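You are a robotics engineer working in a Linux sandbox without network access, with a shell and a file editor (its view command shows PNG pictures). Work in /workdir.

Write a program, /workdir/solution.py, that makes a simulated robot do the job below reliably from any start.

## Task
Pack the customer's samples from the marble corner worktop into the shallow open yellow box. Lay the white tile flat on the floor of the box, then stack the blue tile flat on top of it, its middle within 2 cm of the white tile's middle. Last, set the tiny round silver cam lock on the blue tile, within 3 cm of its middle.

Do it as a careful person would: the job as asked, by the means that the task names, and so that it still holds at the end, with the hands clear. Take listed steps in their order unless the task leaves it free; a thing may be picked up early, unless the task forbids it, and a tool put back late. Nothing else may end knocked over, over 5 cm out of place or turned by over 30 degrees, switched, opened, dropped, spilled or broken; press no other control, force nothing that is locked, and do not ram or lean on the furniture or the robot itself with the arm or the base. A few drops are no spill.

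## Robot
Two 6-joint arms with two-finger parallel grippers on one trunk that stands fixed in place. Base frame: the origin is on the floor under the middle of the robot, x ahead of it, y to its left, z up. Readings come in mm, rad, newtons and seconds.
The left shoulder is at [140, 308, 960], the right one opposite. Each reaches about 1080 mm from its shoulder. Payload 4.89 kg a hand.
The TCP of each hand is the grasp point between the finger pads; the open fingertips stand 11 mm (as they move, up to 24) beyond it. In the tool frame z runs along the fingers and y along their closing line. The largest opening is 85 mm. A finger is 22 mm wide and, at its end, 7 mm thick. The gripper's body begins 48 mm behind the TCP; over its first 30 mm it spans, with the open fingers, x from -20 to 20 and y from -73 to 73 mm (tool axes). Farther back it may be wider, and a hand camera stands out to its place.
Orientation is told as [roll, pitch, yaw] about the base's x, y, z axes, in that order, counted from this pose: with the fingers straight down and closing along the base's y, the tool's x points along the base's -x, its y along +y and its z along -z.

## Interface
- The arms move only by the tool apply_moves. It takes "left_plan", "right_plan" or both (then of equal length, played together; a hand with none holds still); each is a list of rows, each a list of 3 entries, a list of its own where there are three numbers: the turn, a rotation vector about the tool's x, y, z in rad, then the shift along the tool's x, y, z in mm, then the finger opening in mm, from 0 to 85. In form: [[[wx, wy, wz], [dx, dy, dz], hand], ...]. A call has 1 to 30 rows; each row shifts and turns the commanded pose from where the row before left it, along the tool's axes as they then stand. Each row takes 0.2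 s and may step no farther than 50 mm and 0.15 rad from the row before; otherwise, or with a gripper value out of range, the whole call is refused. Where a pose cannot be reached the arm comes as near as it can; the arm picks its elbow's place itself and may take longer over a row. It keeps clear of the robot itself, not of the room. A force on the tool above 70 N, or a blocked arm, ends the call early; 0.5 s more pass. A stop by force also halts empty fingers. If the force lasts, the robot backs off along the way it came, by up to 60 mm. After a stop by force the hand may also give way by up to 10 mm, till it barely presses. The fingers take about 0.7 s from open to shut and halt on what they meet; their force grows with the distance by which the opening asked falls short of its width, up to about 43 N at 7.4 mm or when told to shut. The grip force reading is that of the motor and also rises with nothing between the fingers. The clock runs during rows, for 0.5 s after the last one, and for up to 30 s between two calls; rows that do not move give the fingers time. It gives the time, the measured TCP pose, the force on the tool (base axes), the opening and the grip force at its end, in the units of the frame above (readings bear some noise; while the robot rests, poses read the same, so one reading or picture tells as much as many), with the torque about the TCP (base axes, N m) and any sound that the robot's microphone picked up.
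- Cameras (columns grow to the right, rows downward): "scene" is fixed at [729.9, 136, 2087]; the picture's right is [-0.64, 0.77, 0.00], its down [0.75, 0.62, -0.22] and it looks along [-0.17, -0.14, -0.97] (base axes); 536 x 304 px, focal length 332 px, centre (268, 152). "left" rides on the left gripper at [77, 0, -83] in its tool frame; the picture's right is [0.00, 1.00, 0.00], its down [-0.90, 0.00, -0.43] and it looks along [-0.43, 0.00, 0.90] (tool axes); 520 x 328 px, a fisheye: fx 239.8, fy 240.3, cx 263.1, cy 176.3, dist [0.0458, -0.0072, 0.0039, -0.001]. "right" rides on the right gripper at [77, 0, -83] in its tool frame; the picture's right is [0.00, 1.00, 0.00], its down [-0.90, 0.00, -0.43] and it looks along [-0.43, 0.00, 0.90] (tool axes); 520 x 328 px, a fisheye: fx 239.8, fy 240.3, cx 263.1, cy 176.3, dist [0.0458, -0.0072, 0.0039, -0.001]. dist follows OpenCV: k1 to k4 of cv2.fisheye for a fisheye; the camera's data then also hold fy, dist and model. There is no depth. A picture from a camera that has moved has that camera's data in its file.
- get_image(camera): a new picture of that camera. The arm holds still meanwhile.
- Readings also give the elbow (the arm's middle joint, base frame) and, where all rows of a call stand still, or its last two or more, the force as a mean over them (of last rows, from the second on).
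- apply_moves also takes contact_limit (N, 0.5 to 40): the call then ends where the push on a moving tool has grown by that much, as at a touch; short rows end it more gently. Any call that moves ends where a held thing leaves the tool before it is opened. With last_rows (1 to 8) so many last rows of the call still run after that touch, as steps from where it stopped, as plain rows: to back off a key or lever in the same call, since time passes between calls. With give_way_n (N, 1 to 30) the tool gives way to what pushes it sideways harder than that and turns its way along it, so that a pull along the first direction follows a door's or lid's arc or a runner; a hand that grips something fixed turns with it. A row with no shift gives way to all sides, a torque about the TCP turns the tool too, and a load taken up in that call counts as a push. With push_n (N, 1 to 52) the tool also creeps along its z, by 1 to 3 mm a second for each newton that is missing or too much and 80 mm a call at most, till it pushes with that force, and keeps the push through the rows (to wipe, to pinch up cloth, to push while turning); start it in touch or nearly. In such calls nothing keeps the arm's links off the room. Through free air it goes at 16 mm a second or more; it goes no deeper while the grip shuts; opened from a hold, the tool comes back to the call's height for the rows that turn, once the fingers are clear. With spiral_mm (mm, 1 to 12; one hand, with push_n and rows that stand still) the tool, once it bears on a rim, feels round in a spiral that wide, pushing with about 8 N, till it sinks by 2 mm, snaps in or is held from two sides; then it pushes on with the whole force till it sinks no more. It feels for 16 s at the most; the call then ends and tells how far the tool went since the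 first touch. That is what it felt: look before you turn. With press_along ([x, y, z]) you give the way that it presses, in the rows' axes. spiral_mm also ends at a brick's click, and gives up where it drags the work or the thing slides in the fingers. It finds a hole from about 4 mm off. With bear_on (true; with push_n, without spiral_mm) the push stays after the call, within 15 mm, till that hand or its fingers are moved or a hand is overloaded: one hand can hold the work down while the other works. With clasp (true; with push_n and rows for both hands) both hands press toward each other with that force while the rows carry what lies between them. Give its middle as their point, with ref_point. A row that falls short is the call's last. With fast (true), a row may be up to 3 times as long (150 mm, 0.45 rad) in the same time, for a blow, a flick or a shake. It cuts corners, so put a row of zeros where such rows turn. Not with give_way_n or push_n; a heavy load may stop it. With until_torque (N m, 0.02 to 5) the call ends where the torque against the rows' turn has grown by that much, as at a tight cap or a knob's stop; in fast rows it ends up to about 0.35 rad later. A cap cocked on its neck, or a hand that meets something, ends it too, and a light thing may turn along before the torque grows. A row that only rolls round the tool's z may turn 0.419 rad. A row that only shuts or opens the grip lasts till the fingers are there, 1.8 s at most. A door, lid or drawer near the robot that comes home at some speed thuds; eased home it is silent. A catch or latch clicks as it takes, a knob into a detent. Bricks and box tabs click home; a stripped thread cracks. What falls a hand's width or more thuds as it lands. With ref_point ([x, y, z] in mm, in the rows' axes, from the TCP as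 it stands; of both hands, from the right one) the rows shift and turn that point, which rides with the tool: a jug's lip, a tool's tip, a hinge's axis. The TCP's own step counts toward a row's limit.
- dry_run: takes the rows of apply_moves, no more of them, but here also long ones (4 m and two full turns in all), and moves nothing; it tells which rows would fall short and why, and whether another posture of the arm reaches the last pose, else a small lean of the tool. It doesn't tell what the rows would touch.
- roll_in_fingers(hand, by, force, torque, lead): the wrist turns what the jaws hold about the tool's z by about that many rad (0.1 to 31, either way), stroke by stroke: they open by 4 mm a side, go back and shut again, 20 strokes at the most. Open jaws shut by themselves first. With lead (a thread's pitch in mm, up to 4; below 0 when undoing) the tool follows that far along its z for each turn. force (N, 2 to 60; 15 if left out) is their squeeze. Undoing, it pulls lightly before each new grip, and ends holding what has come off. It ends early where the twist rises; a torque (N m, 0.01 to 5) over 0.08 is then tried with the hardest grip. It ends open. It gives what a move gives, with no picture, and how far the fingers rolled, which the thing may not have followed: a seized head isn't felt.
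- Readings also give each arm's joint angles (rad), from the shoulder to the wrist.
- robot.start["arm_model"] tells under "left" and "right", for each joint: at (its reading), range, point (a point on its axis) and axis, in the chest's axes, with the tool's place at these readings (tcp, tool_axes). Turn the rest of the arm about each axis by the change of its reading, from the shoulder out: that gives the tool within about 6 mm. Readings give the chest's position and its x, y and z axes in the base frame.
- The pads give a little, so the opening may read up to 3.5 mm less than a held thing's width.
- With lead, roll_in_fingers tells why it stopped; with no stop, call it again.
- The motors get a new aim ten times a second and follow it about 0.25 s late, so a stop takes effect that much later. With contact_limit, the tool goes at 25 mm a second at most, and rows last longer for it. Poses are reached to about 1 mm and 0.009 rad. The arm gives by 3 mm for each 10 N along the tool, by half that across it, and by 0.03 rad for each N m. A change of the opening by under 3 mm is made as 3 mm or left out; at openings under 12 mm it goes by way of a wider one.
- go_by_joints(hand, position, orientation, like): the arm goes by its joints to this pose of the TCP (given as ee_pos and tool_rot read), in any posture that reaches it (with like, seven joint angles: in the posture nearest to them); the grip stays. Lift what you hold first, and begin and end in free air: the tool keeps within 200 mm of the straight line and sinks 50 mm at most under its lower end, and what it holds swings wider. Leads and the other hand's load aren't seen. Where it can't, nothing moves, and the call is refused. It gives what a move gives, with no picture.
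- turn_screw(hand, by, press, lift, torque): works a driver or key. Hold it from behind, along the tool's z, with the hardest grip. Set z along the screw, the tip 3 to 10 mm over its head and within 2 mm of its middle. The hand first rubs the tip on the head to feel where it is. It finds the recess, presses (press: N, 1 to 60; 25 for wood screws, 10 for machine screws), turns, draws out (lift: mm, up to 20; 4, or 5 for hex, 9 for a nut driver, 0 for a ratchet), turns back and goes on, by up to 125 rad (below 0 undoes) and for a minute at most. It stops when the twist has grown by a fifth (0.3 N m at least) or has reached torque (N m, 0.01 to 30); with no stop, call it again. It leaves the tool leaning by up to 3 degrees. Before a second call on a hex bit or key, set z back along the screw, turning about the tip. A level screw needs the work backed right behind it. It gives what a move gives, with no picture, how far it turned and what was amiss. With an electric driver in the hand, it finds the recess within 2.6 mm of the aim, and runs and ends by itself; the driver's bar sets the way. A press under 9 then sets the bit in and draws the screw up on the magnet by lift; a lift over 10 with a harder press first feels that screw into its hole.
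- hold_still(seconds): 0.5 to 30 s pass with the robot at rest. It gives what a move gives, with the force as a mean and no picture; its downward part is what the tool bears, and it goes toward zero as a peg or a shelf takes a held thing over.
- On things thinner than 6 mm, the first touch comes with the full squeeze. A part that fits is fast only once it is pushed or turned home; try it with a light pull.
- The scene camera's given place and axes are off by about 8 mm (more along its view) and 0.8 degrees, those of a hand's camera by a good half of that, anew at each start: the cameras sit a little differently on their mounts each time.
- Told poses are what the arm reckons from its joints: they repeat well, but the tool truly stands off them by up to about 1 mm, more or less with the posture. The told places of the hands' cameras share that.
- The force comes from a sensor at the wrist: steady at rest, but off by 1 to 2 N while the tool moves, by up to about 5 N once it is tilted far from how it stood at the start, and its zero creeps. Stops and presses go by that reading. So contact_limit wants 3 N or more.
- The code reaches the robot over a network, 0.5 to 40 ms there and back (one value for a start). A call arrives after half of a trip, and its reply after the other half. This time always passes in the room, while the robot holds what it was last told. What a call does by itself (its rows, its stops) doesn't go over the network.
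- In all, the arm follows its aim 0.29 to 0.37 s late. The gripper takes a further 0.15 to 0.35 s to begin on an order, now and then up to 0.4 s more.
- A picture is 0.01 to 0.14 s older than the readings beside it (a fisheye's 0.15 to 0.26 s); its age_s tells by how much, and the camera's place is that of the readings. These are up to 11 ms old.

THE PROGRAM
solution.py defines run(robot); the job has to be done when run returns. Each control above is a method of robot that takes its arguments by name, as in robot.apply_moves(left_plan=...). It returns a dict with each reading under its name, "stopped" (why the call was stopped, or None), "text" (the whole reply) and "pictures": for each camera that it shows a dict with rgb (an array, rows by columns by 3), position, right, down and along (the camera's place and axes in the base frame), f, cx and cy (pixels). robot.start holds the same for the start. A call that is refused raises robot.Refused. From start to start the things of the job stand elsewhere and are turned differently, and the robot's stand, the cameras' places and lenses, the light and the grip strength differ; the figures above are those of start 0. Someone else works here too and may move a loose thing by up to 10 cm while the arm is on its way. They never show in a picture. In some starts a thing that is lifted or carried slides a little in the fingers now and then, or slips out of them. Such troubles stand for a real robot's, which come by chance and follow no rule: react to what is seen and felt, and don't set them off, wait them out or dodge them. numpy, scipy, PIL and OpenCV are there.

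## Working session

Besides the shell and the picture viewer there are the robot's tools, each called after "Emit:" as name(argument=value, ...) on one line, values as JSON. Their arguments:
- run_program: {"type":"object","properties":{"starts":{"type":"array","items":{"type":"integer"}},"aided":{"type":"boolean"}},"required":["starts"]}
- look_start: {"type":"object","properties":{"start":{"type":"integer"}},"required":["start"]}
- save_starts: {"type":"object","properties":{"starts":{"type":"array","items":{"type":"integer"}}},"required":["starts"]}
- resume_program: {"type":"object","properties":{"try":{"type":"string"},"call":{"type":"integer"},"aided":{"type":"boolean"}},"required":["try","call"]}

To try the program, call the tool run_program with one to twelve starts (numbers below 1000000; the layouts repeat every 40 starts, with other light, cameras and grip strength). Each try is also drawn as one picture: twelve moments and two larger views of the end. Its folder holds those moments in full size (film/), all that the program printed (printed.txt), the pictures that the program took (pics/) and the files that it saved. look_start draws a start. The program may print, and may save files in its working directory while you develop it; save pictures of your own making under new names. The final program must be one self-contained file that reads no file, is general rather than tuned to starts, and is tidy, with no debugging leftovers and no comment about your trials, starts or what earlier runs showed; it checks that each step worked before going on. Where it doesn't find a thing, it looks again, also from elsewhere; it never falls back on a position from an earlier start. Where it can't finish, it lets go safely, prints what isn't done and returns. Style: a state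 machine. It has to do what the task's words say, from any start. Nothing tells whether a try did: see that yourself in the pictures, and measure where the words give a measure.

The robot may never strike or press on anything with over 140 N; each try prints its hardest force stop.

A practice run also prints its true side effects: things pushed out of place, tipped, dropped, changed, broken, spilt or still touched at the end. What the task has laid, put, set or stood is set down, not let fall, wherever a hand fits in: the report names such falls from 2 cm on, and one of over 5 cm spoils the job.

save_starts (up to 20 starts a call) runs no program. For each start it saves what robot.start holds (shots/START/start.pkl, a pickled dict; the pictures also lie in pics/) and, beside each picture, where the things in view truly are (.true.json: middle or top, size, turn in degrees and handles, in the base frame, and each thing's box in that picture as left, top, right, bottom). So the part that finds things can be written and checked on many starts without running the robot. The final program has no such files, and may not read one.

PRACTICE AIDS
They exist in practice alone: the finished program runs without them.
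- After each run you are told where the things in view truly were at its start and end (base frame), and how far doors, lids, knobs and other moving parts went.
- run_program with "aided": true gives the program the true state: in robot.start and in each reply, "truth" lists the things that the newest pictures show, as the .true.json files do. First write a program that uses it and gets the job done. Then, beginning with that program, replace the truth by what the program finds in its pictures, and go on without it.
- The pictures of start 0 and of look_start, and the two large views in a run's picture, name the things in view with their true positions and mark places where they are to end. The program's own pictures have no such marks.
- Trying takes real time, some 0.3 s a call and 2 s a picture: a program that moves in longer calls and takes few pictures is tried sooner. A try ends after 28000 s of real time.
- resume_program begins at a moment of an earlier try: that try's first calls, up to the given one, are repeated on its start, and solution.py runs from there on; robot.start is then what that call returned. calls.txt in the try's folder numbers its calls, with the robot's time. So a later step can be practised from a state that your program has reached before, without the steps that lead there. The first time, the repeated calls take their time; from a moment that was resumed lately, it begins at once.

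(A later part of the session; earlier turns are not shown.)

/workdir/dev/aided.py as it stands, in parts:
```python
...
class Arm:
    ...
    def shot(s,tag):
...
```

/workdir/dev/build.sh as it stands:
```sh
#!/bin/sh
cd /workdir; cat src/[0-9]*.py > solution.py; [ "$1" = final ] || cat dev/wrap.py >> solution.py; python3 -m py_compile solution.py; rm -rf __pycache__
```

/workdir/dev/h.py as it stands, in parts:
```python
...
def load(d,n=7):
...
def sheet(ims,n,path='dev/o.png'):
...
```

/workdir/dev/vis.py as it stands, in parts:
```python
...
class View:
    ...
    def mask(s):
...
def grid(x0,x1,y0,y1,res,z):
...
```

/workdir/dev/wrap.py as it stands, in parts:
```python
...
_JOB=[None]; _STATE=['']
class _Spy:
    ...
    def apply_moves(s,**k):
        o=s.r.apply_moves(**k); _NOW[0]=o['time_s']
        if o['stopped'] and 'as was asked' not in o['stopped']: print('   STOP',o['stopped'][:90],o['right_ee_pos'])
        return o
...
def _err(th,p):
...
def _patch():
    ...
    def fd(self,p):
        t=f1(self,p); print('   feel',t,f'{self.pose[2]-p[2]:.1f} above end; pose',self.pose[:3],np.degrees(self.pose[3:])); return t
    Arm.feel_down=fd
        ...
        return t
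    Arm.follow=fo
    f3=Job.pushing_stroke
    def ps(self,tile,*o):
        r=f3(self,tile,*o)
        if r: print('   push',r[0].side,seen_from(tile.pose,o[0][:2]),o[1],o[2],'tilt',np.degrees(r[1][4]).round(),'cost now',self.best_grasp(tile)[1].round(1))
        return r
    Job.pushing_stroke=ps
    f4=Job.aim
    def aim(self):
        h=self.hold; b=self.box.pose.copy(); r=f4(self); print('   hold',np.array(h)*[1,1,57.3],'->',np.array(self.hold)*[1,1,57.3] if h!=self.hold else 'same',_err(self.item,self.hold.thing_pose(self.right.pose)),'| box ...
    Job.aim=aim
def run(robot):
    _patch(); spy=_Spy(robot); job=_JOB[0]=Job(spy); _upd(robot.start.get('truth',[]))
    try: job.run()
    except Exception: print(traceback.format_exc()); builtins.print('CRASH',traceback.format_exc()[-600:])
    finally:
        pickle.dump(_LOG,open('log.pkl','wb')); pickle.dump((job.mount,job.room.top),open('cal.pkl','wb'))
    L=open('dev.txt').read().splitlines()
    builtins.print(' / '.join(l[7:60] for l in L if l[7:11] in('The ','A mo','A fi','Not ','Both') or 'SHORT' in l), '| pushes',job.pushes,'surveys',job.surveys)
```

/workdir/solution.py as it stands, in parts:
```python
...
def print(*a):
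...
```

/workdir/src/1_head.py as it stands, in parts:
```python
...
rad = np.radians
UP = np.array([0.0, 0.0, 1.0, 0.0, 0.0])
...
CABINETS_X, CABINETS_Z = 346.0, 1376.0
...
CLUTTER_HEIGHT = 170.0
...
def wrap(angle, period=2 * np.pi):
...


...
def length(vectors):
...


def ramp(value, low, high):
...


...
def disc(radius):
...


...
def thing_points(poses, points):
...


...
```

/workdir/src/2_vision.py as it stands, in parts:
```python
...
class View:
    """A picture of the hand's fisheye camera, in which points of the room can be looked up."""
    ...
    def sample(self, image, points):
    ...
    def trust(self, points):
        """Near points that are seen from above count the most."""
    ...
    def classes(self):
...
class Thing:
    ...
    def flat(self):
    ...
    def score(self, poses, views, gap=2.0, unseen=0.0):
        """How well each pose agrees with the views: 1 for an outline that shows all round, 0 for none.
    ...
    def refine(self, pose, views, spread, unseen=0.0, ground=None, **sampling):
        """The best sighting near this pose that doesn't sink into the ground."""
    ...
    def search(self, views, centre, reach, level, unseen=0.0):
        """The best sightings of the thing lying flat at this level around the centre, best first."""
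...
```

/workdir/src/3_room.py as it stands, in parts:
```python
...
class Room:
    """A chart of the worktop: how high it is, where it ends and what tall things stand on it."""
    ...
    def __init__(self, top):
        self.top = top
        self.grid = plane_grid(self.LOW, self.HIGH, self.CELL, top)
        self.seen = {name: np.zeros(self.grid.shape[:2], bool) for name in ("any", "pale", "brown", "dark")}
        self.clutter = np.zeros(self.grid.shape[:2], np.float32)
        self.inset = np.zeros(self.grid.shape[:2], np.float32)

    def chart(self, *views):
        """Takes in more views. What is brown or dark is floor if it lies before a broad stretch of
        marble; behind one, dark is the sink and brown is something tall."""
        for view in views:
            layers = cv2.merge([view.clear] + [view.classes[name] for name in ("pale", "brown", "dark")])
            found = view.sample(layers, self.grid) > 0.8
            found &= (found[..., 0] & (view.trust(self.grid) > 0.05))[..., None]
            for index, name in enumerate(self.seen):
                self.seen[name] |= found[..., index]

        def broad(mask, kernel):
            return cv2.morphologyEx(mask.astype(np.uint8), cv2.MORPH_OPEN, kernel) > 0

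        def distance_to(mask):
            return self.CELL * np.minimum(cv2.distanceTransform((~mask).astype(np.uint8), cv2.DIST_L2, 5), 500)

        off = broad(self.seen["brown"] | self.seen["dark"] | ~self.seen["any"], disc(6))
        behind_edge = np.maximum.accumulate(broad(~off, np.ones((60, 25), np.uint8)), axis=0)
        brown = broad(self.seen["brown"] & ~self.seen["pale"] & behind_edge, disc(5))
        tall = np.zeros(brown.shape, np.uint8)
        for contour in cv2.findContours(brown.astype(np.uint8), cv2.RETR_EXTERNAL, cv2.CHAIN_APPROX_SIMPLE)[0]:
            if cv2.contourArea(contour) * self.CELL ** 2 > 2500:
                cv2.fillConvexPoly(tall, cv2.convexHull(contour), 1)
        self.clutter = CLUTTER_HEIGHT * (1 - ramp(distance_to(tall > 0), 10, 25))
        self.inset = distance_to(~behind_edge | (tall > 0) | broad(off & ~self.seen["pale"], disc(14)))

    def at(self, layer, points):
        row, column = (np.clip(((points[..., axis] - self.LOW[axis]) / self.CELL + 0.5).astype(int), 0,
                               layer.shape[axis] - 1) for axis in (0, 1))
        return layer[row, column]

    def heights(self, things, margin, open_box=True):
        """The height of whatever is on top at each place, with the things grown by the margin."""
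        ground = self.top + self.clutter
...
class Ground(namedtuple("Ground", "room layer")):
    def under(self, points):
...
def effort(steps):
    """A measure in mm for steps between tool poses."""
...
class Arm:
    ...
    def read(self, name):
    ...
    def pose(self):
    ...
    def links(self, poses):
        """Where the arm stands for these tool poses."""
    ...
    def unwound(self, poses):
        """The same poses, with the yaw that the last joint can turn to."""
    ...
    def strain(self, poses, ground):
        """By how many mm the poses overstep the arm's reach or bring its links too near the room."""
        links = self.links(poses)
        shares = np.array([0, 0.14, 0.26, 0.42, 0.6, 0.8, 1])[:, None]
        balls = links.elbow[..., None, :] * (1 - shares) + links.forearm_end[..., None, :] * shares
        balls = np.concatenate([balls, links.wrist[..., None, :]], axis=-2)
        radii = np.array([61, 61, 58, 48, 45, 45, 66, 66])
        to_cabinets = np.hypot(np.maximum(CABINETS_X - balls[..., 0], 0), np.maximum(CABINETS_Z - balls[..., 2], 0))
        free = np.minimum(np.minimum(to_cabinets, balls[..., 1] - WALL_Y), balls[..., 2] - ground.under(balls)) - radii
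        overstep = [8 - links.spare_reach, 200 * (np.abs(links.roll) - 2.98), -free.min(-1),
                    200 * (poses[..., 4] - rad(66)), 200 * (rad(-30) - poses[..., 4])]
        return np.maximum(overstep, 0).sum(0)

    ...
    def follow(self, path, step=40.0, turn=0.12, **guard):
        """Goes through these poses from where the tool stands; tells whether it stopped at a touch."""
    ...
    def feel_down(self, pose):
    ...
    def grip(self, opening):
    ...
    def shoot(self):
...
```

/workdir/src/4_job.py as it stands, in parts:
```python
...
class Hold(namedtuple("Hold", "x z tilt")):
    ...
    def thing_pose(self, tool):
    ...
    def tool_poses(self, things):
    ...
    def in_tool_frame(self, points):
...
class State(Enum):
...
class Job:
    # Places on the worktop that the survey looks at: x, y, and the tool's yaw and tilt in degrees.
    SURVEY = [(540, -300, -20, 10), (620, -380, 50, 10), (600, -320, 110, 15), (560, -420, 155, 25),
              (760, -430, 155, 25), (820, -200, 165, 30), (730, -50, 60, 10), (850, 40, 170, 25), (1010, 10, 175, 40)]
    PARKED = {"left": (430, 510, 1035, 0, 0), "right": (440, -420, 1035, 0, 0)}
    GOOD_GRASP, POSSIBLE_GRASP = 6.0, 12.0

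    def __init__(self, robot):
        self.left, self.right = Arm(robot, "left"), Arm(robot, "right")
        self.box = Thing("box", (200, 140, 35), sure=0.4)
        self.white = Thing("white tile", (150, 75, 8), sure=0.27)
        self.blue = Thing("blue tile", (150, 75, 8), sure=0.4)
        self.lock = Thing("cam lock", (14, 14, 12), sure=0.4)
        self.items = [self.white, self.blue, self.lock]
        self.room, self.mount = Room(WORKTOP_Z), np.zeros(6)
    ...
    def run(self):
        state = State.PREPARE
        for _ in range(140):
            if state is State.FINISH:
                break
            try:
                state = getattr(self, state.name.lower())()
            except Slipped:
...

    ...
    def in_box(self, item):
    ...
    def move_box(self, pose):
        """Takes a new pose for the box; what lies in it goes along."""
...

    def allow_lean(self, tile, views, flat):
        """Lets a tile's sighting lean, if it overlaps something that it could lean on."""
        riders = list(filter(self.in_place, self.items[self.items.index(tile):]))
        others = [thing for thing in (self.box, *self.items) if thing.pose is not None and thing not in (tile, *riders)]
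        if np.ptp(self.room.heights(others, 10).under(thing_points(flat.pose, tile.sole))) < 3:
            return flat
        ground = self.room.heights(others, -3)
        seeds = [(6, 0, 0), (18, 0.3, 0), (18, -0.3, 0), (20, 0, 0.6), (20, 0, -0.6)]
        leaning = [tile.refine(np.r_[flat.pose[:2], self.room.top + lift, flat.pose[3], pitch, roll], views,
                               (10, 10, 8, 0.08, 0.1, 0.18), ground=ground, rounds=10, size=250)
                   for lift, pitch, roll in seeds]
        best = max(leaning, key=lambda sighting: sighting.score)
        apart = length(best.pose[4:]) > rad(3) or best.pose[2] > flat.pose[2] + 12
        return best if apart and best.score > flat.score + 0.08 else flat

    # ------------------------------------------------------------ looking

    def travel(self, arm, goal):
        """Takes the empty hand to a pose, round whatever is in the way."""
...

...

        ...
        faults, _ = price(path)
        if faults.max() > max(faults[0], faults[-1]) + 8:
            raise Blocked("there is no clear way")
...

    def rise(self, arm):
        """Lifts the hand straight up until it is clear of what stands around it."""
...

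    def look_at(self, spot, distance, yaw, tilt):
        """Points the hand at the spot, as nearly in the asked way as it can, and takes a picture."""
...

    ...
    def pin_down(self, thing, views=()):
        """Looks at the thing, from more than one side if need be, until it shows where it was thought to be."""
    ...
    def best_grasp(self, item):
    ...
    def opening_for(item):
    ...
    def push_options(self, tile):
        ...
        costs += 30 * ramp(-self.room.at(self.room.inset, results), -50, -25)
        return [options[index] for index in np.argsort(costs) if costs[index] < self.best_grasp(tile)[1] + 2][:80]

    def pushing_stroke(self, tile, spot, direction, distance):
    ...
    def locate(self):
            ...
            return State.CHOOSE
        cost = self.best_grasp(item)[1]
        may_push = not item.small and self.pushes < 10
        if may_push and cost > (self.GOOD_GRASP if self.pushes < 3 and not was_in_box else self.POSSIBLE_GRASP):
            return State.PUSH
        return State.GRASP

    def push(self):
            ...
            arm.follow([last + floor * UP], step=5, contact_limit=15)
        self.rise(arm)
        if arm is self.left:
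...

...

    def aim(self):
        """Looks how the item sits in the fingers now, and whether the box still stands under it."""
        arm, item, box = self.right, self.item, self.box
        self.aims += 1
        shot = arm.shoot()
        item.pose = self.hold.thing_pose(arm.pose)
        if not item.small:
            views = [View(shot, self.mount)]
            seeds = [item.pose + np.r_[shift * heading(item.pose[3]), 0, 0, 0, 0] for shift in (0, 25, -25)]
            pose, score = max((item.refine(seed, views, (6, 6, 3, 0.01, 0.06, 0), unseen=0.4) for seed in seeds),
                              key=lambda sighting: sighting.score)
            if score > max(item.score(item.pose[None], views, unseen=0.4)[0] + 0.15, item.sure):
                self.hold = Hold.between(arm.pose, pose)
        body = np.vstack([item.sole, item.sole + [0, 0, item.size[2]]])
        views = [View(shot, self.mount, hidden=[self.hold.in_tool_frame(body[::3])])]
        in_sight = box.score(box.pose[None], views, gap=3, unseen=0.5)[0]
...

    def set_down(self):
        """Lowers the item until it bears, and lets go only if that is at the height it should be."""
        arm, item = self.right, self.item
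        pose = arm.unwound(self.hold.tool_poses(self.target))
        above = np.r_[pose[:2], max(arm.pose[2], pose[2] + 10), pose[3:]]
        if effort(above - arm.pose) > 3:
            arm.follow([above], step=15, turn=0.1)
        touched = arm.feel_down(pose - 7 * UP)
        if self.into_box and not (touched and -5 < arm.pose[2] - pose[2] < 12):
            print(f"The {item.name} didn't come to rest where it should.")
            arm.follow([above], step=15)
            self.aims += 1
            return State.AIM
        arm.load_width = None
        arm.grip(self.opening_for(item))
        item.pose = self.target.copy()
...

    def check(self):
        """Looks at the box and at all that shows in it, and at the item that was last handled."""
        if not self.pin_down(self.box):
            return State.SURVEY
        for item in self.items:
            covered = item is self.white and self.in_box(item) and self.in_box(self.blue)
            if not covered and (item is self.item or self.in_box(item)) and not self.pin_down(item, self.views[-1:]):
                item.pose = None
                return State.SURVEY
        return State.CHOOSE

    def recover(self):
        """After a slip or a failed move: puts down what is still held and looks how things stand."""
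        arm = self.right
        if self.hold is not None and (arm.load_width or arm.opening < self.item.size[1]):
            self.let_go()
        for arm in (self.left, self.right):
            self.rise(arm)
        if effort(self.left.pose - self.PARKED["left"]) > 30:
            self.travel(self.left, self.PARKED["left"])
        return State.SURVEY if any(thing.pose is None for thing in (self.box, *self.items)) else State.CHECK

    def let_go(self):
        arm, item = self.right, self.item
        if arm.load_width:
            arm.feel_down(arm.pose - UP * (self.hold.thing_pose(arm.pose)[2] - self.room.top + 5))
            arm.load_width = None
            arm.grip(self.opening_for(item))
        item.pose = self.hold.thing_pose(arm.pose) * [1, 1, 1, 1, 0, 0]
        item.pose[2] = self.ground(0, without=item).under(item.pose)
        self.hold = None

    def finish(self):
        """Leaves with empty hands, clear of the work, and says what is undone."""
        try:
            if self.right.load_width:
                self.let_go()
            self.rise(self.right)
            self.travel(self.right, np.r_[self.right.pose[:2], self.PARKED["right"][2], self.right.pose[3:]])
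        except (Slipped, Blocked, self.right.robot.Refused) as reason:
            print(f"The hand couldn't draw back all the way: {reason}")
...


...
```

View /workdir/dev/o.png

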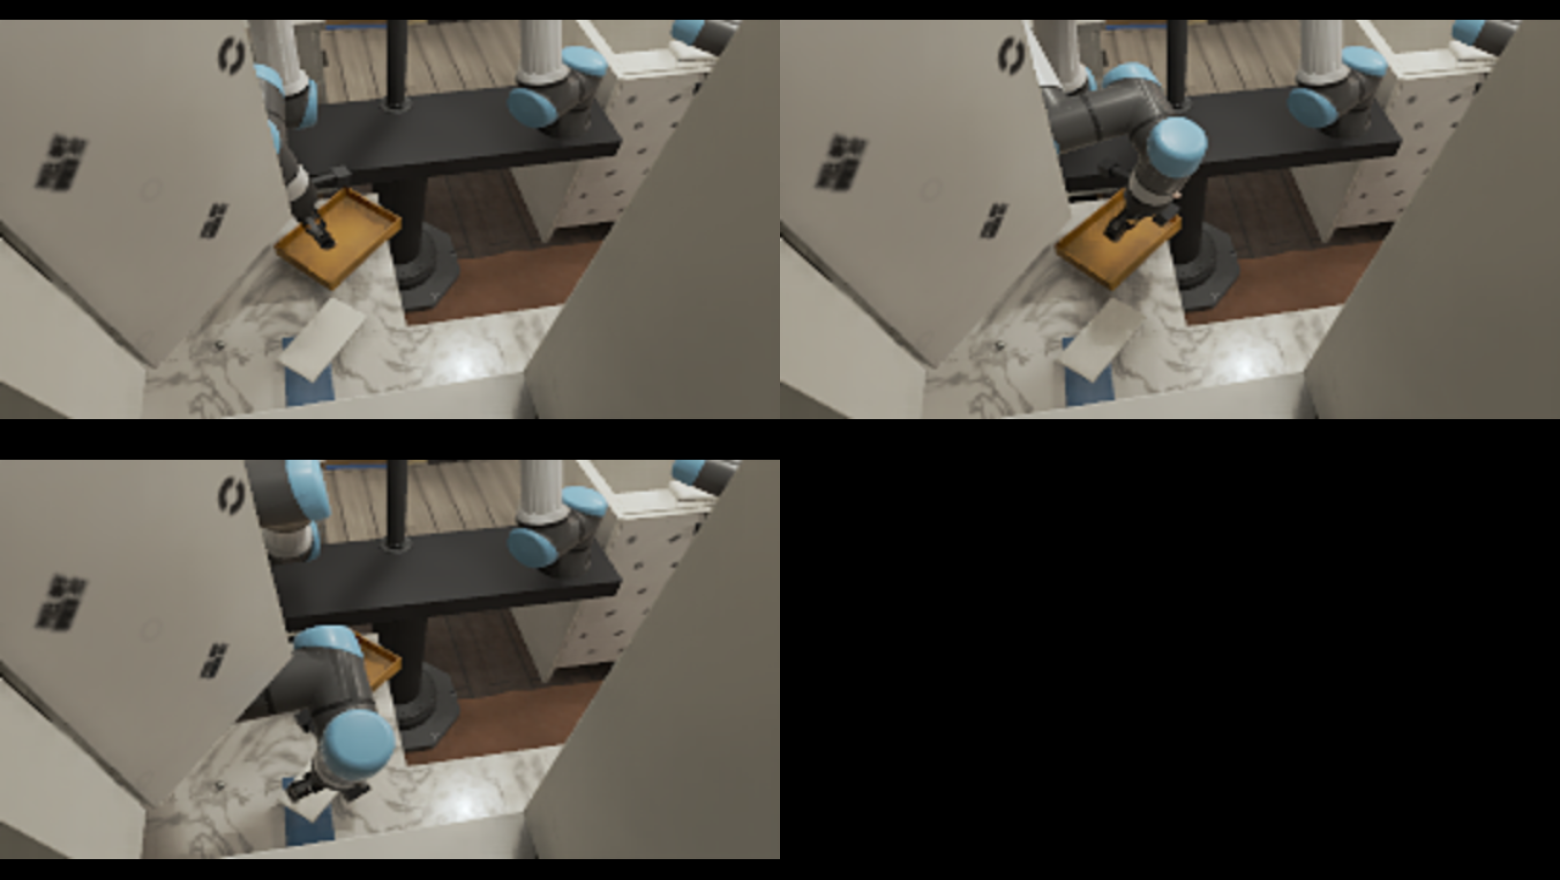

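```bash
cd /workdir; cat src/1_head.py src/2_vision.py src/3_room.py > solution.py; cat >> solution.py <<'E'
def run(robot):
    np.set_printoptions(suppress=True,precision=1,linewidth=200)
    arm=Arm(robot,'right')
    def free(p):
        L=arm.links(p); sh=np.array([0, 0.14, 0.26, 0.42, 0.6, 0.8, 1])[:,None]; b=L.elbow*(1-sh)+L.forearm_end*sh
        return np.hypot(np.maximum(CABINETS_X-b[:,0],0),np.maximum(CABINETS_Z-b[:,2],0))-np.array([61, 61, 58, 48, 45, 45, 66])
    p=arm.pose; print('at',p[:3],np.degrees(p[3:]),arm.read('elbow'),arm.links(p).elbow,free(p))
    arm.follow([p-UP*25])
    for x,y,yaw,tilt in [(690,-235,0,10),(640,-300,0,0),(680,-300,0,0),(720,-300,0,0),(760,-300,0,0),(720,-450,0,0),(680,-150,0,0),(620,-300,0,20)]:
        p=np.array([x,y,972,rad(yaw),rad(tilt)]); arm.follow([np.r_[arm.pose[:2],972,arm.pose[3:]],p])
        for z in range(980,1075,5):
            q=p.copy(); q[2]=z
            if free(q).min()>16: continue
            try: arm.follow([q]); st=''
            except Blocked: st='blocked'
            e=arm.pose-q
            if st or length(e[:3])>2.2:
                print(x,y,tilt,'z',z,st,e[:3],'elbow',arm.read('elbow'),arm.links(arm.pose).elbow,'free',free(arm.pose)); break
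        else: print(x,y,tilt,'none',free(arm.pose))
E
```

```text
(no output)
```

Emit:
resume_program(try="runs/012_start7", call=50, aided=true)

```text
start 7: the program ran to its end; ended at 212 s after 138 calls; force stops 0; side effects: none; picture: runs/013_start7/film.png
truly, at the start (base frame, mm): wall tile middle [752.0, 53.0, 934.0], turned 67.0 degrees; kit tray top [477.0, -210.0, 934.0], turned 132.0 degrees; wall tile middle [755.0, -292.0, 934.0], turned -90.0 degrees; cam lock middle [677.0, -431.0, 936.0], turned 37.0 degrees; kit tray middle [477.0, -210.0, 947.0], turned 132.0 degrees; left base top drawer middle [498.0, -343.0, 787.0], slid to 0.0 (shut 0.0, open 380.0)
truly, at the end (base frame, mm): wall tile middle [694.0, -262.0, 942.0], turned 47.0 degrees; kit tray top [477.0, -210.0, 934.0], turned 132.0 degrees; wall tile middle [755.0, -292.0, 934.0], turned -90.0 degrees; cam lock middle [677.0, -431.0, 936.0], turned 37.0 degrees; kit tray middle [477.0, -210.0, 947.0], turned 132.0 degrees; left base top drawer middle [498.0, -343.0, 787.0], slid to 0.0 (shut 0.0, open 380.0); faucet carton middle [1004.0, -390.0, 1005.0], turned 171.0 degrees; electrical box middle [771.0, -478.0, 1438.0], turned 177.0 degrees
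truly, parts that move: left base top drawer slides from 0 (shut) to 380 (open) mm: 0 at the start, 0 to 0 on the way, 0 at the end; right sink cupboard door turns from 0 (shut) to 100 (open) degrees: 0 at the start, 0 to 0 on the way, 0 at the end
at [ 697.1 -230.9  998.8] [-11.5   9.8] [ 265.2 -399.  1331.9] [ 265.1 -406.1 1331.8] [31.2  0.5  6.5 29.  46.  61.6 56.2]
690 -235 10 z 1000 blocked [-0.9  0.5 -5.3] elbow [ 262.9 -396.9 1332.9] [ 262.6 -404.8 1333.1] free [32.8  1.1  6.3 29.5 47.3 63.8 59.2]
640 -300 0 none [134.8  81.   38.8  -4.9  -6.4   6.2  -2.3]
680 -300 0 none [ 96.1  43.    3.1 -14.6  -2.1   8.4  -2.1]
720 -300 0 none [ 61.6  11.2 -18.2  -6.6   3.4  11.2  -2. ]
760 -300 0 z 1050  [-0.4  0.4 -2.2] elbow [ 268.1 -417.  1330.8] [ 267.7 -424.3 1330.6] free [29.5 -4.7 -2.  14.4 24.7 32.8 19.9]
720 -450 0 none [ 74.1  24.  -10.2  -8.8   1.8  10.3  -2.3]
680 -150 0 none [ 58.9  10.2 -16.9  -5.1   4.2  11.2  -2.8]
620 -300 20 z 1065  [-1.7  0.2 -2.8] elbow [ 218.  -415.9 1355.1] [ 217.  -423.6 1354.8] free [ 69.8  17.6 -17.9 -13.8  -5.3   0.8 -14. ]
```

```bash
cd /workdir; cat src/1_head.py src/2_vision.py src/3_room.py > solution.py; cat >> solution.py <<'E'
def run(robot):
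    np.set_printoptions(suppress=True,precision=1,linewidth=200)
    arm=Arm(robot,'right'); p=arm.pose; arm.grip(40); arm.follow([np.r_[p[:2],972,p[3:]]])
    def pose(az,a,b):
        ah=np.array([np.cos(az),np.sin(az),0]); el=arm.base+arm.upper_arm*(np.cos(a)*ah+np.sin(a)*UP[:3]); end=el+arm.forearm*(np.cos(b)*ah+np.sin(b)*UP[:3])
        x=least_squares(lambda x:arm.links(np.r_[x,0,0]).forearm_end-end,[700,-300,1000.]).x
        return np.r_[x,0,0]
    out=[]
    for k,az in enumerate((12,6,0,-8,-16)):
        for a in (68,64,61,58,54,50)[::(-1)**k]:
            ps=[pose(rad(az),rad(a),rad(b)) for b in np.arange(-24,12,.7)]; ps=[q for q in ps if 972<q[2]<1062]
            if max(q[0] for q in ps)>835: ps=[q for q in ps if q[0]<835]
            if not ps: continue
            arm.follow([np.r_[arm.pose[:2],970,0,0],np.r_[ps[0][:2],970,0,0]]); res='-'
            for q in ps:
                try: arm.follow([q]); st=''
                except Blocked: st='B'
                e=arm.pose-q
                if st or length(e[:3])>2: 
                    L=arm.links(arm.pose); d=L.forearm_end-L.elbow; res=f'z{arm.pose[2]:.0f}{st} b{np.degrees(np.arcsin(d[2]/arm.forearm)):.1f} el{arm.read("elbow")}'; break
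            print(az,a,res)
E
```

```text
(no output)
```

Emit:
resume_program(try="runs/012_start7", call=50, aided=true)

```text
start 7: the program ran to its end; ended at 561 s after 546 calls; force stops 0; side effects: none; picture: runs/014_start7/film.png
truly, at the start (base frame, mm): wall tile middle [752.0, 53.0, 934.0], turned 67.0 degrees; kit tray top [477.0, -210.0, 934.0], turned 132.0 degrees; wall tile middle [755.0, -292.0, 934.0], turned -90.0 degrees; cam lock middle [677.0, -431.0, 936.0], turned 37.0 degrees; kit tray middle [477.0, -210.0, 947.0], turned 132.0 degrees; left base top drawer middle [498.0, -343.0, 787.0], slid to 0.0 (shut 0.0, open 380.0)
truly, at the end (base frame, mm): wall tile middle [694.0, -262.0, 942.0], turned 47.0 degrees; kit tray top [477.0, -210.0, 934.0], turned 132.0 degrees; wall tile middle [755.0, -292.0, 934.0], turned -90.0 degrees; cam lock middle [677.0, -431.0, 936.0], turned 37.0 degrees; faucet carton middle [1004.0, -390.0, 1005.0], turned 171.0 degrees; electrical box middle [771.0, -478.0, 1438.0], turned 177.0 degrees
truly, parts that move: left base top drawer slides from 0 (shut) to 380 (open) mm: 0 at the start, 0 to 0 on the way, 0 at the end
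12 68 -
12 64 z1031B b-10.0 el[ 240.9 -374.1 1342. ]
12 61 z1028 b-9.0 el[ 260.  -370.2 1331. ]
12 58 -
12 54 -
12 50 -
6 50 -
6 54 -
6 58 -
6 61 z1013B b-11.3 el[ 265. -391. 1331.]
6 64 z1009B b-13.4 el[ 245.1 -393.  1342. ]
6 68 -
0 68 -
0 64 z1033B b-9.9 el[ 246.  -412.9 1342.2]
0 61 z1043 b-6.7 el[ 266.1 -412.9 1331.9]
0 58 -
0 54 -
0 50 -
-8 50 -
-8 54 -
-8 58 -
-8 61 z1048 b-6.1 el[ 266.1 -441.9 1330.8]
-8 64 z1038B b-9.2 el[ 243.9 -439.  1342.9]
-8 68 -
-16 68 -
-16 64 -
-16 61 z1055B b-5.2 el[ 260.  -470.1 1332. ]
-16 58 -
-16 54 -
-16 50 -
```

```bash
cd /workdir; grep -h -A12 -i '"faucet' shots/*/pics/*scene.true.json shots/*/*.true.json 2>/dev/null | tr -d ' \n' | cut -c1-600; echo; python3 - <<'E'
p='src/3_room.py'; s=open(p).read()
a=s.index('    def chart(self, *views):'); b=s.index('    def at(self, layer, points):')
s=s[:a]+'''    def chart(self, *views):
        """Takes in more views. What is brown or dark is floor if it lies before a broad stretch of
        marble; behind one, dark is the sink and brown is something tall."""
        def broad(mask, kernel):
            return cv2.morphologyEx(mask.astype(np.uint8), cv2.MORPH_OPEN, kernel) > 0

        def distance_to(mask):
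            return self.CELL * np.minimum(cv2.distanceTransform((~mask).astype(np.uint8), cv2.DIST_L2, 5), 500)

        def hulls(mask):
            filled = np.zeros(mask.shape, np.uint8)
            for contour in cv2.findContours(mask.astype(np.uint8), cv2.RETR_EXTERNAL, cv2.CHAIN_APPROX_SIMPLE)[0]:
                if cv2.contourArea(contour) * self.CELL ** 2 > 2500:
                    cv2.fillConvexPoly(filled, cv2.convexHull(contour), 1)
            return filled > 0

        sights = []
        for view in views:
            layers = cv2.merge([view.clear] + [view.classes[name] for name in ("pale", "brown", "dark")])
            found = view.sample(layers, self.grid) > 0.8
            sights.append(found & (found[..., 0] & (view.trust(self.grid) > 0.05))[..., None])
            self.seen |= sights[-1]
        seen, pale, brown, dark = np.moveaxis(self.seen, -1, 0)
        off = broad(brown | dark | ~seen, disc(6))
        behind_edge = np.maximum.accumulate(broad(~off, np.ones((60, 25), np.uint8)), axis=0)
        for found in sights:
            # Pale patches that are narrow or framed in brown are labels, not marble.
            self.bare |= broad(found[..., 1] & ~hulls(found[..., 2] & behind_edge), disc(9))
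        tall = hulls(broad(brown & ~self.bare & behind_edge, disc(3)))
        self.clutter = CLUTTER_HEIGHT * (1 - ramp(distance_to(tall), 10, 25))
        self.inset = distance_to(~behind_edge | tall | broad(off & ~pale, disc(14)))

'''+s[b:]
s=s.replace('''        self.seen = {name: np.zeros(self.grid.shape[:2], bool) for name in ("any", "pale", "brown", "dark")}
''','''        self.seen = np.zeros(self.grid.shape[:2] + (4,), bool)
        self.bare = np.zeros(self.grid.shape[:2], bool)
''')
s=s.replace("radii = np.array([61, 61, 58, 48, 45, 45, 66, 66])","radii = np.array([64, 66, 63, 42, 42, 45, 66, 66])")
open(p,'w').write(s)
E
cat >> dev/h.py <<'E'
def plan(room,V=(),size=(400,380)):
    im=np.zeros(room.grid.shape[:2]+(3,),np.uint8); seen,pale,brown,dark=np.moveaxis(room.seen,-1,0)
    im[pale]=(160,160,160); im[dark&~pale]=(50,50,80); im[brown&~room.bare]=(150,80,40); im[room.bare]=(220,220,220)
    im[room.clutter>169,0]=255; im[room.clutter>169,2]//=2; im[(room.inset>0)&(room.inset<5)]=(0,255,0)
    for v in V:
        p=((v.shot.tcp[:2]-room.LOW)/2).astype(int); q=((v.eye[:2]-room.LOW)/2).astype(int); cv2.line(im,p[::-1].tolist(),q[::-1].tolist(),(0,0,255),1); cv2.circle(im,p[::-1].tolist(),2,(0,0,255),-1)
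    return cv2.resize(im[::-1,::-1],size,interpolation=cv2.INTER_AREA)
E
cat > /tmp/a.py <<'E'
exec(open('dev/h.py').read())
ims=[]
for d in ['runs/011_start0']+sorted(glob.glob('runs/012_*'))+sorted(glob.glob('runs/007_*'))[:7]:
    V,top=load(d); n=7 if '007' in d else 9
    room=Room(top); room.chart(*V[:n]); ims.append(plan(room,V[:n]))
sheet(ims,4)
E
python3 /tmp/a.py
```

```text
(no output)
```

View /workdir/dev/o.png

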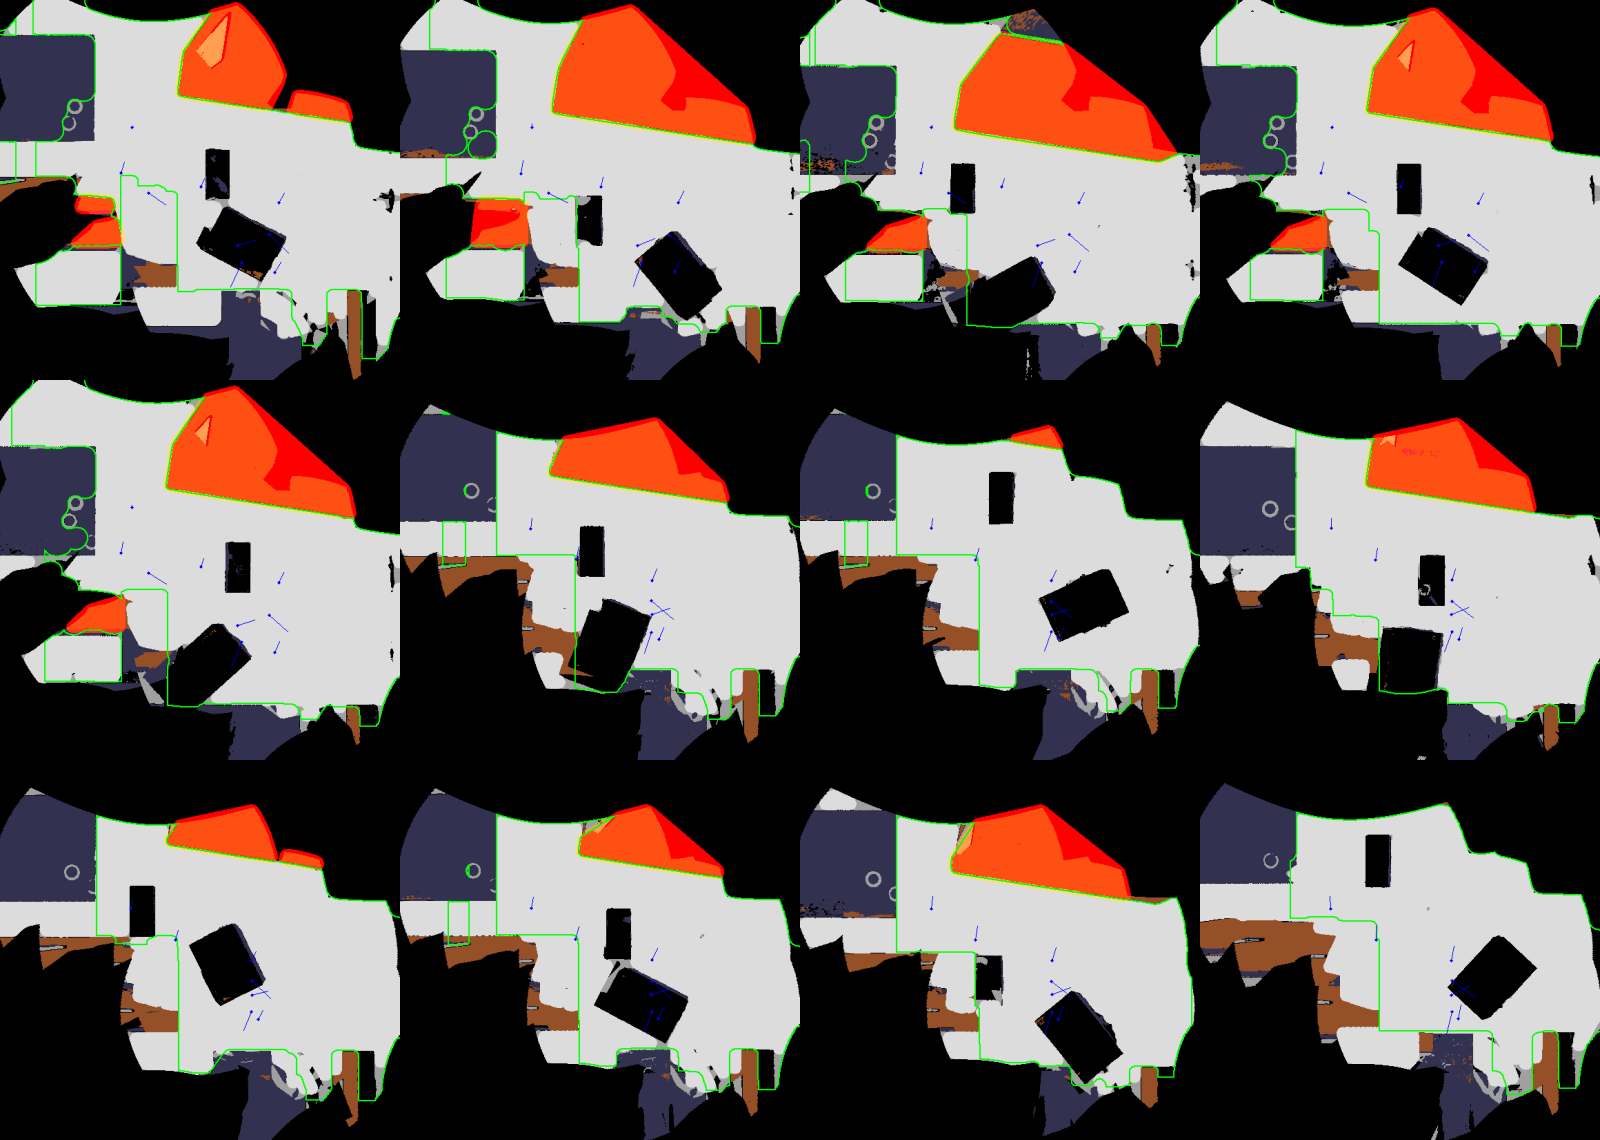

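```bash
cd /workdir; python3 - <<'E'
def sub(p,a,b):
    s=open(p).read(); assert s.count(a)==1,(a,s.count(a)); open(p,'w').write(s.replace(a,b))
def between(p,a,b,new):
    s=open(p).read(); i=s.index(a); j=s.index(b,i); open(p,'w').write(s[:i]+new+s[j:])
R='src/3_room.py'; J='src/4_job.py'
sub(R,'''        behind_edge = np.maximum.accumulate(broad(~off, np.ones((60, 25), np.uint8)), axis=0)
''','''        stretches = ndimage.label(broad(~off, np.ones((60, 25), np.uint8)))[0]
        marble = stretches == 1 + np.bincount(stretches.ravel(), minlength=2)[1:].argmax()
        behind_edge = np.maximum.accumulate(marble, axis=0)
''')
between(J,'    SURVEY = [(540','    PARKED','''    SURVEY = [(540, -300, -20, 10), (780, -10, 0, 0), (620, -380, 50, 10), (600, -320, 110, 15), (560, -420, 155, 25),
              (760, -430, 155, 25), (820, -200, 165, 30), (850, 40, 170, 25), (1010, 10, 175, 40)]
''')
sub(J,"    GOOD_GRASP, POSSIBLE_GRASP = 6.0, 12.0\n","    POSSIBLE_GRASP = 12.0\n")
sub(J,"range(140)","range(300)")
between(J,'    def allow_lean(','    # ------------------------------------------------------------ looking','''    def allow_lean(self, tile, views, flat):
        """Lets a tile's sighting lean or lie higher, if it overlaps something that could bear it."""
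        riders = list(filter(self.in_place, self.items[self.items.index(tile):]))
        others = [thing for thing in (self.box, *self.items) if thing.pose is not None and thing not in (tile, *riders)]
        if flat.score > 0.65 or np.ptp(self.room.heights(others, 10).under(thing_points(flat.pose, tile.sole))) < 3:
            return flat
        ground = self.room.heights(others, -3)
        seeds = [(6, 0, 0), (18, 0.3, 0), (18, -0.3, 0), (20, 0, 0.6), (20, 0, -0.6)]
        leaning = [tile.refine(np.r_[flat.pose[:2], self.room.top + lift, flat.pose[3], pitch, roll], views,
                               (10, 10, 8, 0.08, 0.1, 0.18), ground=ground, rounds=10, size=200)
                   for lift, pitch, roll in seeds]
        best = max(leaning, key=lambda sighting: sighting.score)
        apart = length(best.pose[4:]) > rad(3) or best.pose[2] > flat.pose[2] + 5
        return best if apart and best.score > flat.score + 0.08 else flat

''')
sub(J,"max(faults[0], faults[-1]) + 8:","max(faults[0], faults[-1]) + 4:")
between(J,'    def rise(self, arm):','    def look_at(','''    def get_clear(self, arm):
        """Moves the hand straight up or down to the nearest height at which the arm is clear of everything."""
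        shifts = np.arange(-20.0, 62, 2)
        poses = arm.pose + shifts[:, None] * UP
        trouble = arm.trouble(poses, self.ground(10, open_box=False), arm.opening, 12)
        arm.follow([poses[(trouble + 0.1 * np.abs(shifts)).argmin()]], step=15)

''')
s=open(J).read().replace('self.rise(','self.get_clear('); open(J,'w').write(s)
sub(J,'''        return [options[index] for index in np.argsort(costs) if costs[index] < self.best_grasp(tile)[1] + 2][:80]
''','''        helpful = costs < self.best_grasp(tile)[1] + 2
        return [options[index] for index in np.argsort(costs) if helpful[index]][:80]
''')
sub(J,'''        cost = self.best_grasp(item)[1]
        may_push = not item.small and self.pushes < 10
        if may_push and cost > (self.GOOD_GRASP if self.pushes < 3 and not was_in_box else self.POSSIBLE_GRASP):
            return State.PUSH
        return State.GRASP
''','''        may_push = not item.small and self.pushes < 15
        return State.PUSH if may_push and self.best_grasp(item)[1] > self.POSSIBLE_GRASP else State.GRASP
''')
between(J,'    def aim(self):','    def set_down(self):','''    def aim(self):
        """Looks whether the box still stands under the held item."""
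        arm, item, box = self.right, self.item, self.box
        body = np.vstack([item.sole, item.sole + [0, 0, item.size[2]]])
        views = [View(arm.shoot(), self.mount, hidden=[self.hold.in_tool_frame(body[::3])])]
        in_place = box.score(box.pose[None], views, gap=3, unseen=0.5)[0]
        sightings = box.search(views, box.pose, 130, self.room.top, unseen=0.5)
        self.aims += 1
        if sightings and sightings[0].score > max(in_place + 0.12, 0.55) and self.aims < 4:
            self.move_box(sightings[0].pose)
            return State.CARRY
        self.into_box = in_place > 0.5
        return State.SET_DOWN if self.into_box else State.CARRY

''')
between(J,'    def set_down(self):','    def check(self):','''    def set_down(self):
        """Lowers the item until it bears; in the box it lets go only at the height it should be."""
        arm, item = self.right, self.item
        above, pose = arm.pose, arm.unwound(self.hold.tool_poses(self.target))
        touched = arm.feel_down(pose - 7 * UP)
        if self.into_box and not (touched and -5 < arm.pose[2] - pose[2] < 12):
            print(f"The {item.name} didn't come to rest where it should.")
            arm.follow([above], step=15)
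            self.into_box = False
            return State.CARRY
        self.let_go()
        self.get_clear(arm)
        return State.CHECK

''')
between(J,'    def check(self):','    def finish(self):','''    def check(self):
        """Looks at the box and at all that shows in it, and at the item that was last handled."""
        if not self.pin_down(self.box):
            return State.SURVEY
        for item in self.items:
            inside = self.in_box(item)
            if item is self.white and inside and self.in_box(self.blue) or not (inside or item is self.item):
                continue
            if not self.pin_down(item, self.views[-1:] if inside else []):
                item.pose = None
                return State.SURVEY
        return State.CHOOSE

    def recover(self):
        """After a slip or a failed move: puts down what is still held and looks how things stand."""
        self.put_down()
        for arm in (self.left, self.right):
            self.get_clear(arm)
        if effort(self.left.pose - self.PARKED["left"]) > 30:
            self.travel(self.left, self.PARKED["left"])
        return State.SURVEY if any(thing.pose is None for thing in (self.box, *self.items)) else State.CHECK

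    def put_down(self):
        """Empties the hand where it is, without letting anything fall."""
        arm = self.right
        if arm.load_width:
            arm.feel_down(arm.pose - UP * (self.hold.thing_pose(arm.pose)[2] - self.room.top + 5))
        if self.hold is not None:
            self.let_go()

    def let_go(self):
        """Opens the fingers if they still hold the item, and notes where it should lie now."""
        arm, item = self.right, self.item
        item.pose = self.hold.thing_pose(arm.pose) * [1, 1, 1, 1, 0, 0]
        item.pose[2] = self.ground(0, without=item).under(item.pose)
        holding, arm.load_width, self.hold = arm.load_width, None, None
        if holding:
            arm.grip(self.opening_for(item))

''')
sub(J,'''            if self.right.load_width:
                self.let_go()
''','''            self.put_down()
''')
W='dev/wrap.py'
between(W,'    f4=Job.aim','def run(robot):','''    f4=Job.aim
    def aim(self):
        b=self.box.pose.copy(); r=f4(self); print('   held',np.array(self.hold)*[1,1,57.3],_err(self.item,self.hold.thing_pose(self.right.pose)),'| box','MOVED' if (b!=self.box.pose).any() else '',r.name); return r
    Job.aim=aim
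''')
sub(W,"print('   STOP',o['stopped'][:90],o['right_ee_pos'])","print('   STOP',o['stopped'][11:62],o['right_ee_pos'],np.degrees(o['right_tool_rot']),'w',o['right_width'],'was',_JOB[0].right.load_width,'F',o['right_force'])")
sub(W,"print('   feel',t,","print('   feel',t,'F',self.read('force')[2],")
sub(W,"'| pushes',job.pushes,","'| cpu',round(time.process_time()),'pushes',job.pushes,")
E
dev/build.sh
```

```text
(no output)
```

Emit:
run_program(starts=[3,4,6,13,15,19], aided=true)

```text
start 3: the program ran to its end; ended at 142 s after 88 calls; force stops 0; side effects: none; picture: runs/015_start3/film.png
truly, at the start (base frame, mm): wall tile middle [925.0, 47.0, 934.0], turned 63.0 degrees; kit tray top [448.0, -218.0, 934.0], turned 119.0 degrees; wall tile middle [750.0, -74.0, 934.0], turned -90.0 degrees; cam lock middle [639.0, -465.0, 936.0], turned 17.0 degrees; kit tray middle [448.0, -218.0, 947.0], turned 119.0 degrees
truly, at the end (base frame, mm): wall tile middle [449.0, -219.0, 938.0], turned 29.0 degrees; kit tray top [448.0, -218.0, 934.0], turned 119.0 degrees; wall tile middle [450.0, -220.0, 946.0], turned -150.0 degrees; cam lock middle [449.0, -220.0, 956.0], turned 15.0 degrees; kit tray middle [448.0, -218.0, 947.0], turned 119.0 degrees; left base top drawer middle [498.0, -343.0, 787.0], slid to 0.0 (shut 0.0, open 380.0)
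truly, parts that move: left base top drawer slides from 0 (shut) to 380 (open) mm: 0 at the start, 0 to 0 on the way, 0 at the end
Both tiles and the cam lock are packed. | cpu 18 pushes 0 surveys 1

start 4: the program ran to its end; ended at 153 s after 94 calls; force stops 0; side effects: none; picture: runs/015_start4/film.png
truly, at the start (base frame, mm): wall tile middle [858.0, 22.0, 934.0], turned -165.0 degrees; kit tray top [622.0, -274.0, 934.0], turned 74.0 degrees; wall tile middle [834.0, -156.0, 934.0], turned -90.0 degrees; cam lock middle [753.0, -263.0, 936.0], turned 131.0 degrees; kit tray middle [622.0, -274.0, 947.0], turned 74.0 degrees
truly, at the end (base frame, mm): wall tile middle [622.0, -275.0, 938.0], turned 163.0 degrees; kit tray top [622.0, -274.0, 934.0], turned 74.0 degrees; wall tile middle [623.0, -274.0, 946.0], turned -17.0 degrees; cam lock middle [618.0, -277.0, 956.0], turned 147.0 degrees; kit tray middle [622.0, -274.0, 947.0], turned 74.0 degrees; left base top drawer middle [548.0, -343.0, 787.0], slid to 0.0 (shut 0.0, open 380.0)
truly, parts that move: left base top drawer slides from 0 (shut) to 380 (open) mm: 0 at the start, 0 to 0 on the way, 0 at the end
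Both tiles and the cam lock are packed. | cpu 20 pushes 0 surveys 1

start 6: the program ran to its end; ended at 1530 s after 1045 calls; force stops 0; side effects: none; picture: runs/015_start6/film.png
truly, at the start (base frame, mm): wall tile middle [987.0, 49.0, 934.0], turned 75.0 degrees; kit tray top [733.0, -423.0, 934.0], turned 73.0 degrees; wall tile middle [764.0, -230.0, 934.0], turned -90.0 degrees; cam lock middle [586.0, -345.0, 936.0], turned 157.0 degrees
truly, at the end (base frame, mm): wall tile middle [733.0, -424.0, 938.0], turned -18.0 degrees; kit tray top [733.0, -423.0, 934.0], turned 73.0 degrees; wall tile middle [734.0, -423.0, 946.0], turned -18.0 degrees; cam lock middle [557.0, -340.0, 936.0], turned 180.0 degrees; kit tray middle [733.0, -423.0, 947.0], turned 73.0 degrees; left base top drawer middle [598.0, -343.0, 787.0], slid to 0.0 (shut 0.0, open 380.0)
truly, parts that move: left base top drawer slides from 0 (shut) to 380 (open) mm: 0 at the start, 0 to 0 on the way, 0 at the end; left base middle drawer slides from 0 (shut) to 380 (open) mm: 0 at the start, 0 to 0 on the way, 0 at the end
Not packed as asked: cam lock. | cpu 169 pushes 1 surveys 1

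start 13: the program ran to its end; ended at 153 s after 96 calls; force stops 0; side effects: none; picture: runs/015_start13/film.png
truly, at the start (base frame, mm): wall tile middle [844.0, 52.0, 934.0], turned 171.0 degrees; kit tray top [639.0, -343.0, 934.0], turned 179.0 degrees; wall tile middle [785.0, -161.0, 934.0], turned -90.0 degrees; cam lock middle [697.0, -244.0, 936.0], turned -163.0 degrees; kit tray middle [639.0, -343.0, 947.0], turned 179.0 degrees; left base top drawer middle [598.0, -343.0, 787.0], slid to 0.0 (shut 0.0, open 380.0)
truly, at the end (base frame, mm): wall tile middle [641.0, -344.0, 938.0], turned 89.0 degrees; kit tray top [639.0, -343.0, 934.0], turned 179.0 degrees; wall tile middle [642.0, -344.0, 946.0], turned -91.0 degrees; cam lock middle [643.0, -340.0, 956.0], turned -165.0 degrees; kit tray middle [639.0, -343.0, 947.0], turned 179.0 degrees; left base top drawer middle [598.0, -343.0, 787.0], slid to 0.0 (shut 0.0, open 380.0); faucet carton middle [1042.0, -351.0, 1005.0], turned 171.0 degrees
truly, parts that move: left base top drawer slides from 0 (shut) to 380 (open) mm: 0 at the start, 0 to 0 on the way, 0 at the end; left base middle drawer slides from 0 (shut) to 380 (open) mm: 0 at the start, 0 to 0 on the way, 0 at the end
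Both tiles and the cam lock are packed. | cpu 20 pushes 0 surveys 1

start 15: the program ran to its end; ended at 198 s after 104 calls; force stops 0; side effects: none; picture: runs/015_start15/film.png
truly, at the start (base frame, mm): wall tile middle [949.0, 27.0, 934.0], turned -138.0 degrees; kit tray top [650.0, -376.0, 934.0], turned -78.0 degrees; wall tile middle [630.0, -151.0, 934.0], turned -90.0 degrees; cam lock middle [511.0, -443.0, 936.0], turned -130.0 degrees; kit tray middle [650.0, -376.0, 947.0], turned -78.0 degrees
truly, at the end (base frame, mm): kit tray top [650.0, -376.0, 934.0], turned -78.0 degrees; wall tile middle [650.0, -376.0, 946.0], turned -168.0 degrees; cam lock middle [649.0, -375.0, 956.0], turned -111.0 degrees; kit tray middle [650.0, -376.0, 947.0], turned -78.0 degrees; faucet carton middle [995.0, -390.0, 1005.0], turned 171.0 degrees; left base top drawer middle [498.0, -343.0, 787.0], slid to 0.0 (shut 0.0, open 380.0)
truly, parts that move: left base top drawer slides from 0 (shut) to 380 (open) mm: 0 at the start, 0 to 0 on the way, 0 at the end
Both tiles and the cam lock are packed. | cpu 22 pushes 1 surveys 1

start 19: the program ran to its end; ended at 127 s after 58 calls; force stops 0; side effects: none; picture: runs/015_start19/film.png
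truly, at the start (base frame, mm): wall tile middle [1034.0, 38.0, 934.0], turned 175.0 degrees; kit tray top [708.0, -257.0, 934.0], turned -153.0 degrees; wall tile middle [861.0, -15.0, 934.0], turned -90.0 degrees; cam lock middle [768.0, -422.0, 936.0], turned 84.0 degrees; kit tray middle [708.0, -257.0, 947.0], turned -153.0 degrees; left base top drawer middle [598.0, -343.0, 787.0], slid to 0.0 (shut 0.0, open 380.0)
truly, at the end (base frame, mm): wall tile middle [1090.0, 25.0, 934.0], turned 179.0 degrees; kit tray top [708.0, -257.0, 934.0], turned -153.0 degrees; wall tile middle [861.0, -15.0, 934.0], turned -90.0 degrees; cam lock middle [768.0, -422.0, 936.0], turned 84.0 degrees; faucet carton middle [1075.0, -390.0, 1005.0], turned 171.0 degrees; kit tray middle [708.0, -257.0, 947.0], turned -153.0 degrees
truly, parts that move: left base top drawer slides from 0 (shut) to 380 (open) mm: 0 at the start, 0 to 0 on the way, 0 at the end
A move in LOCATE failed: there is no clear way / Not packed as asked: white tile, blue tile, cam lock. | cpu 32 pushes 2 surveys 1
```

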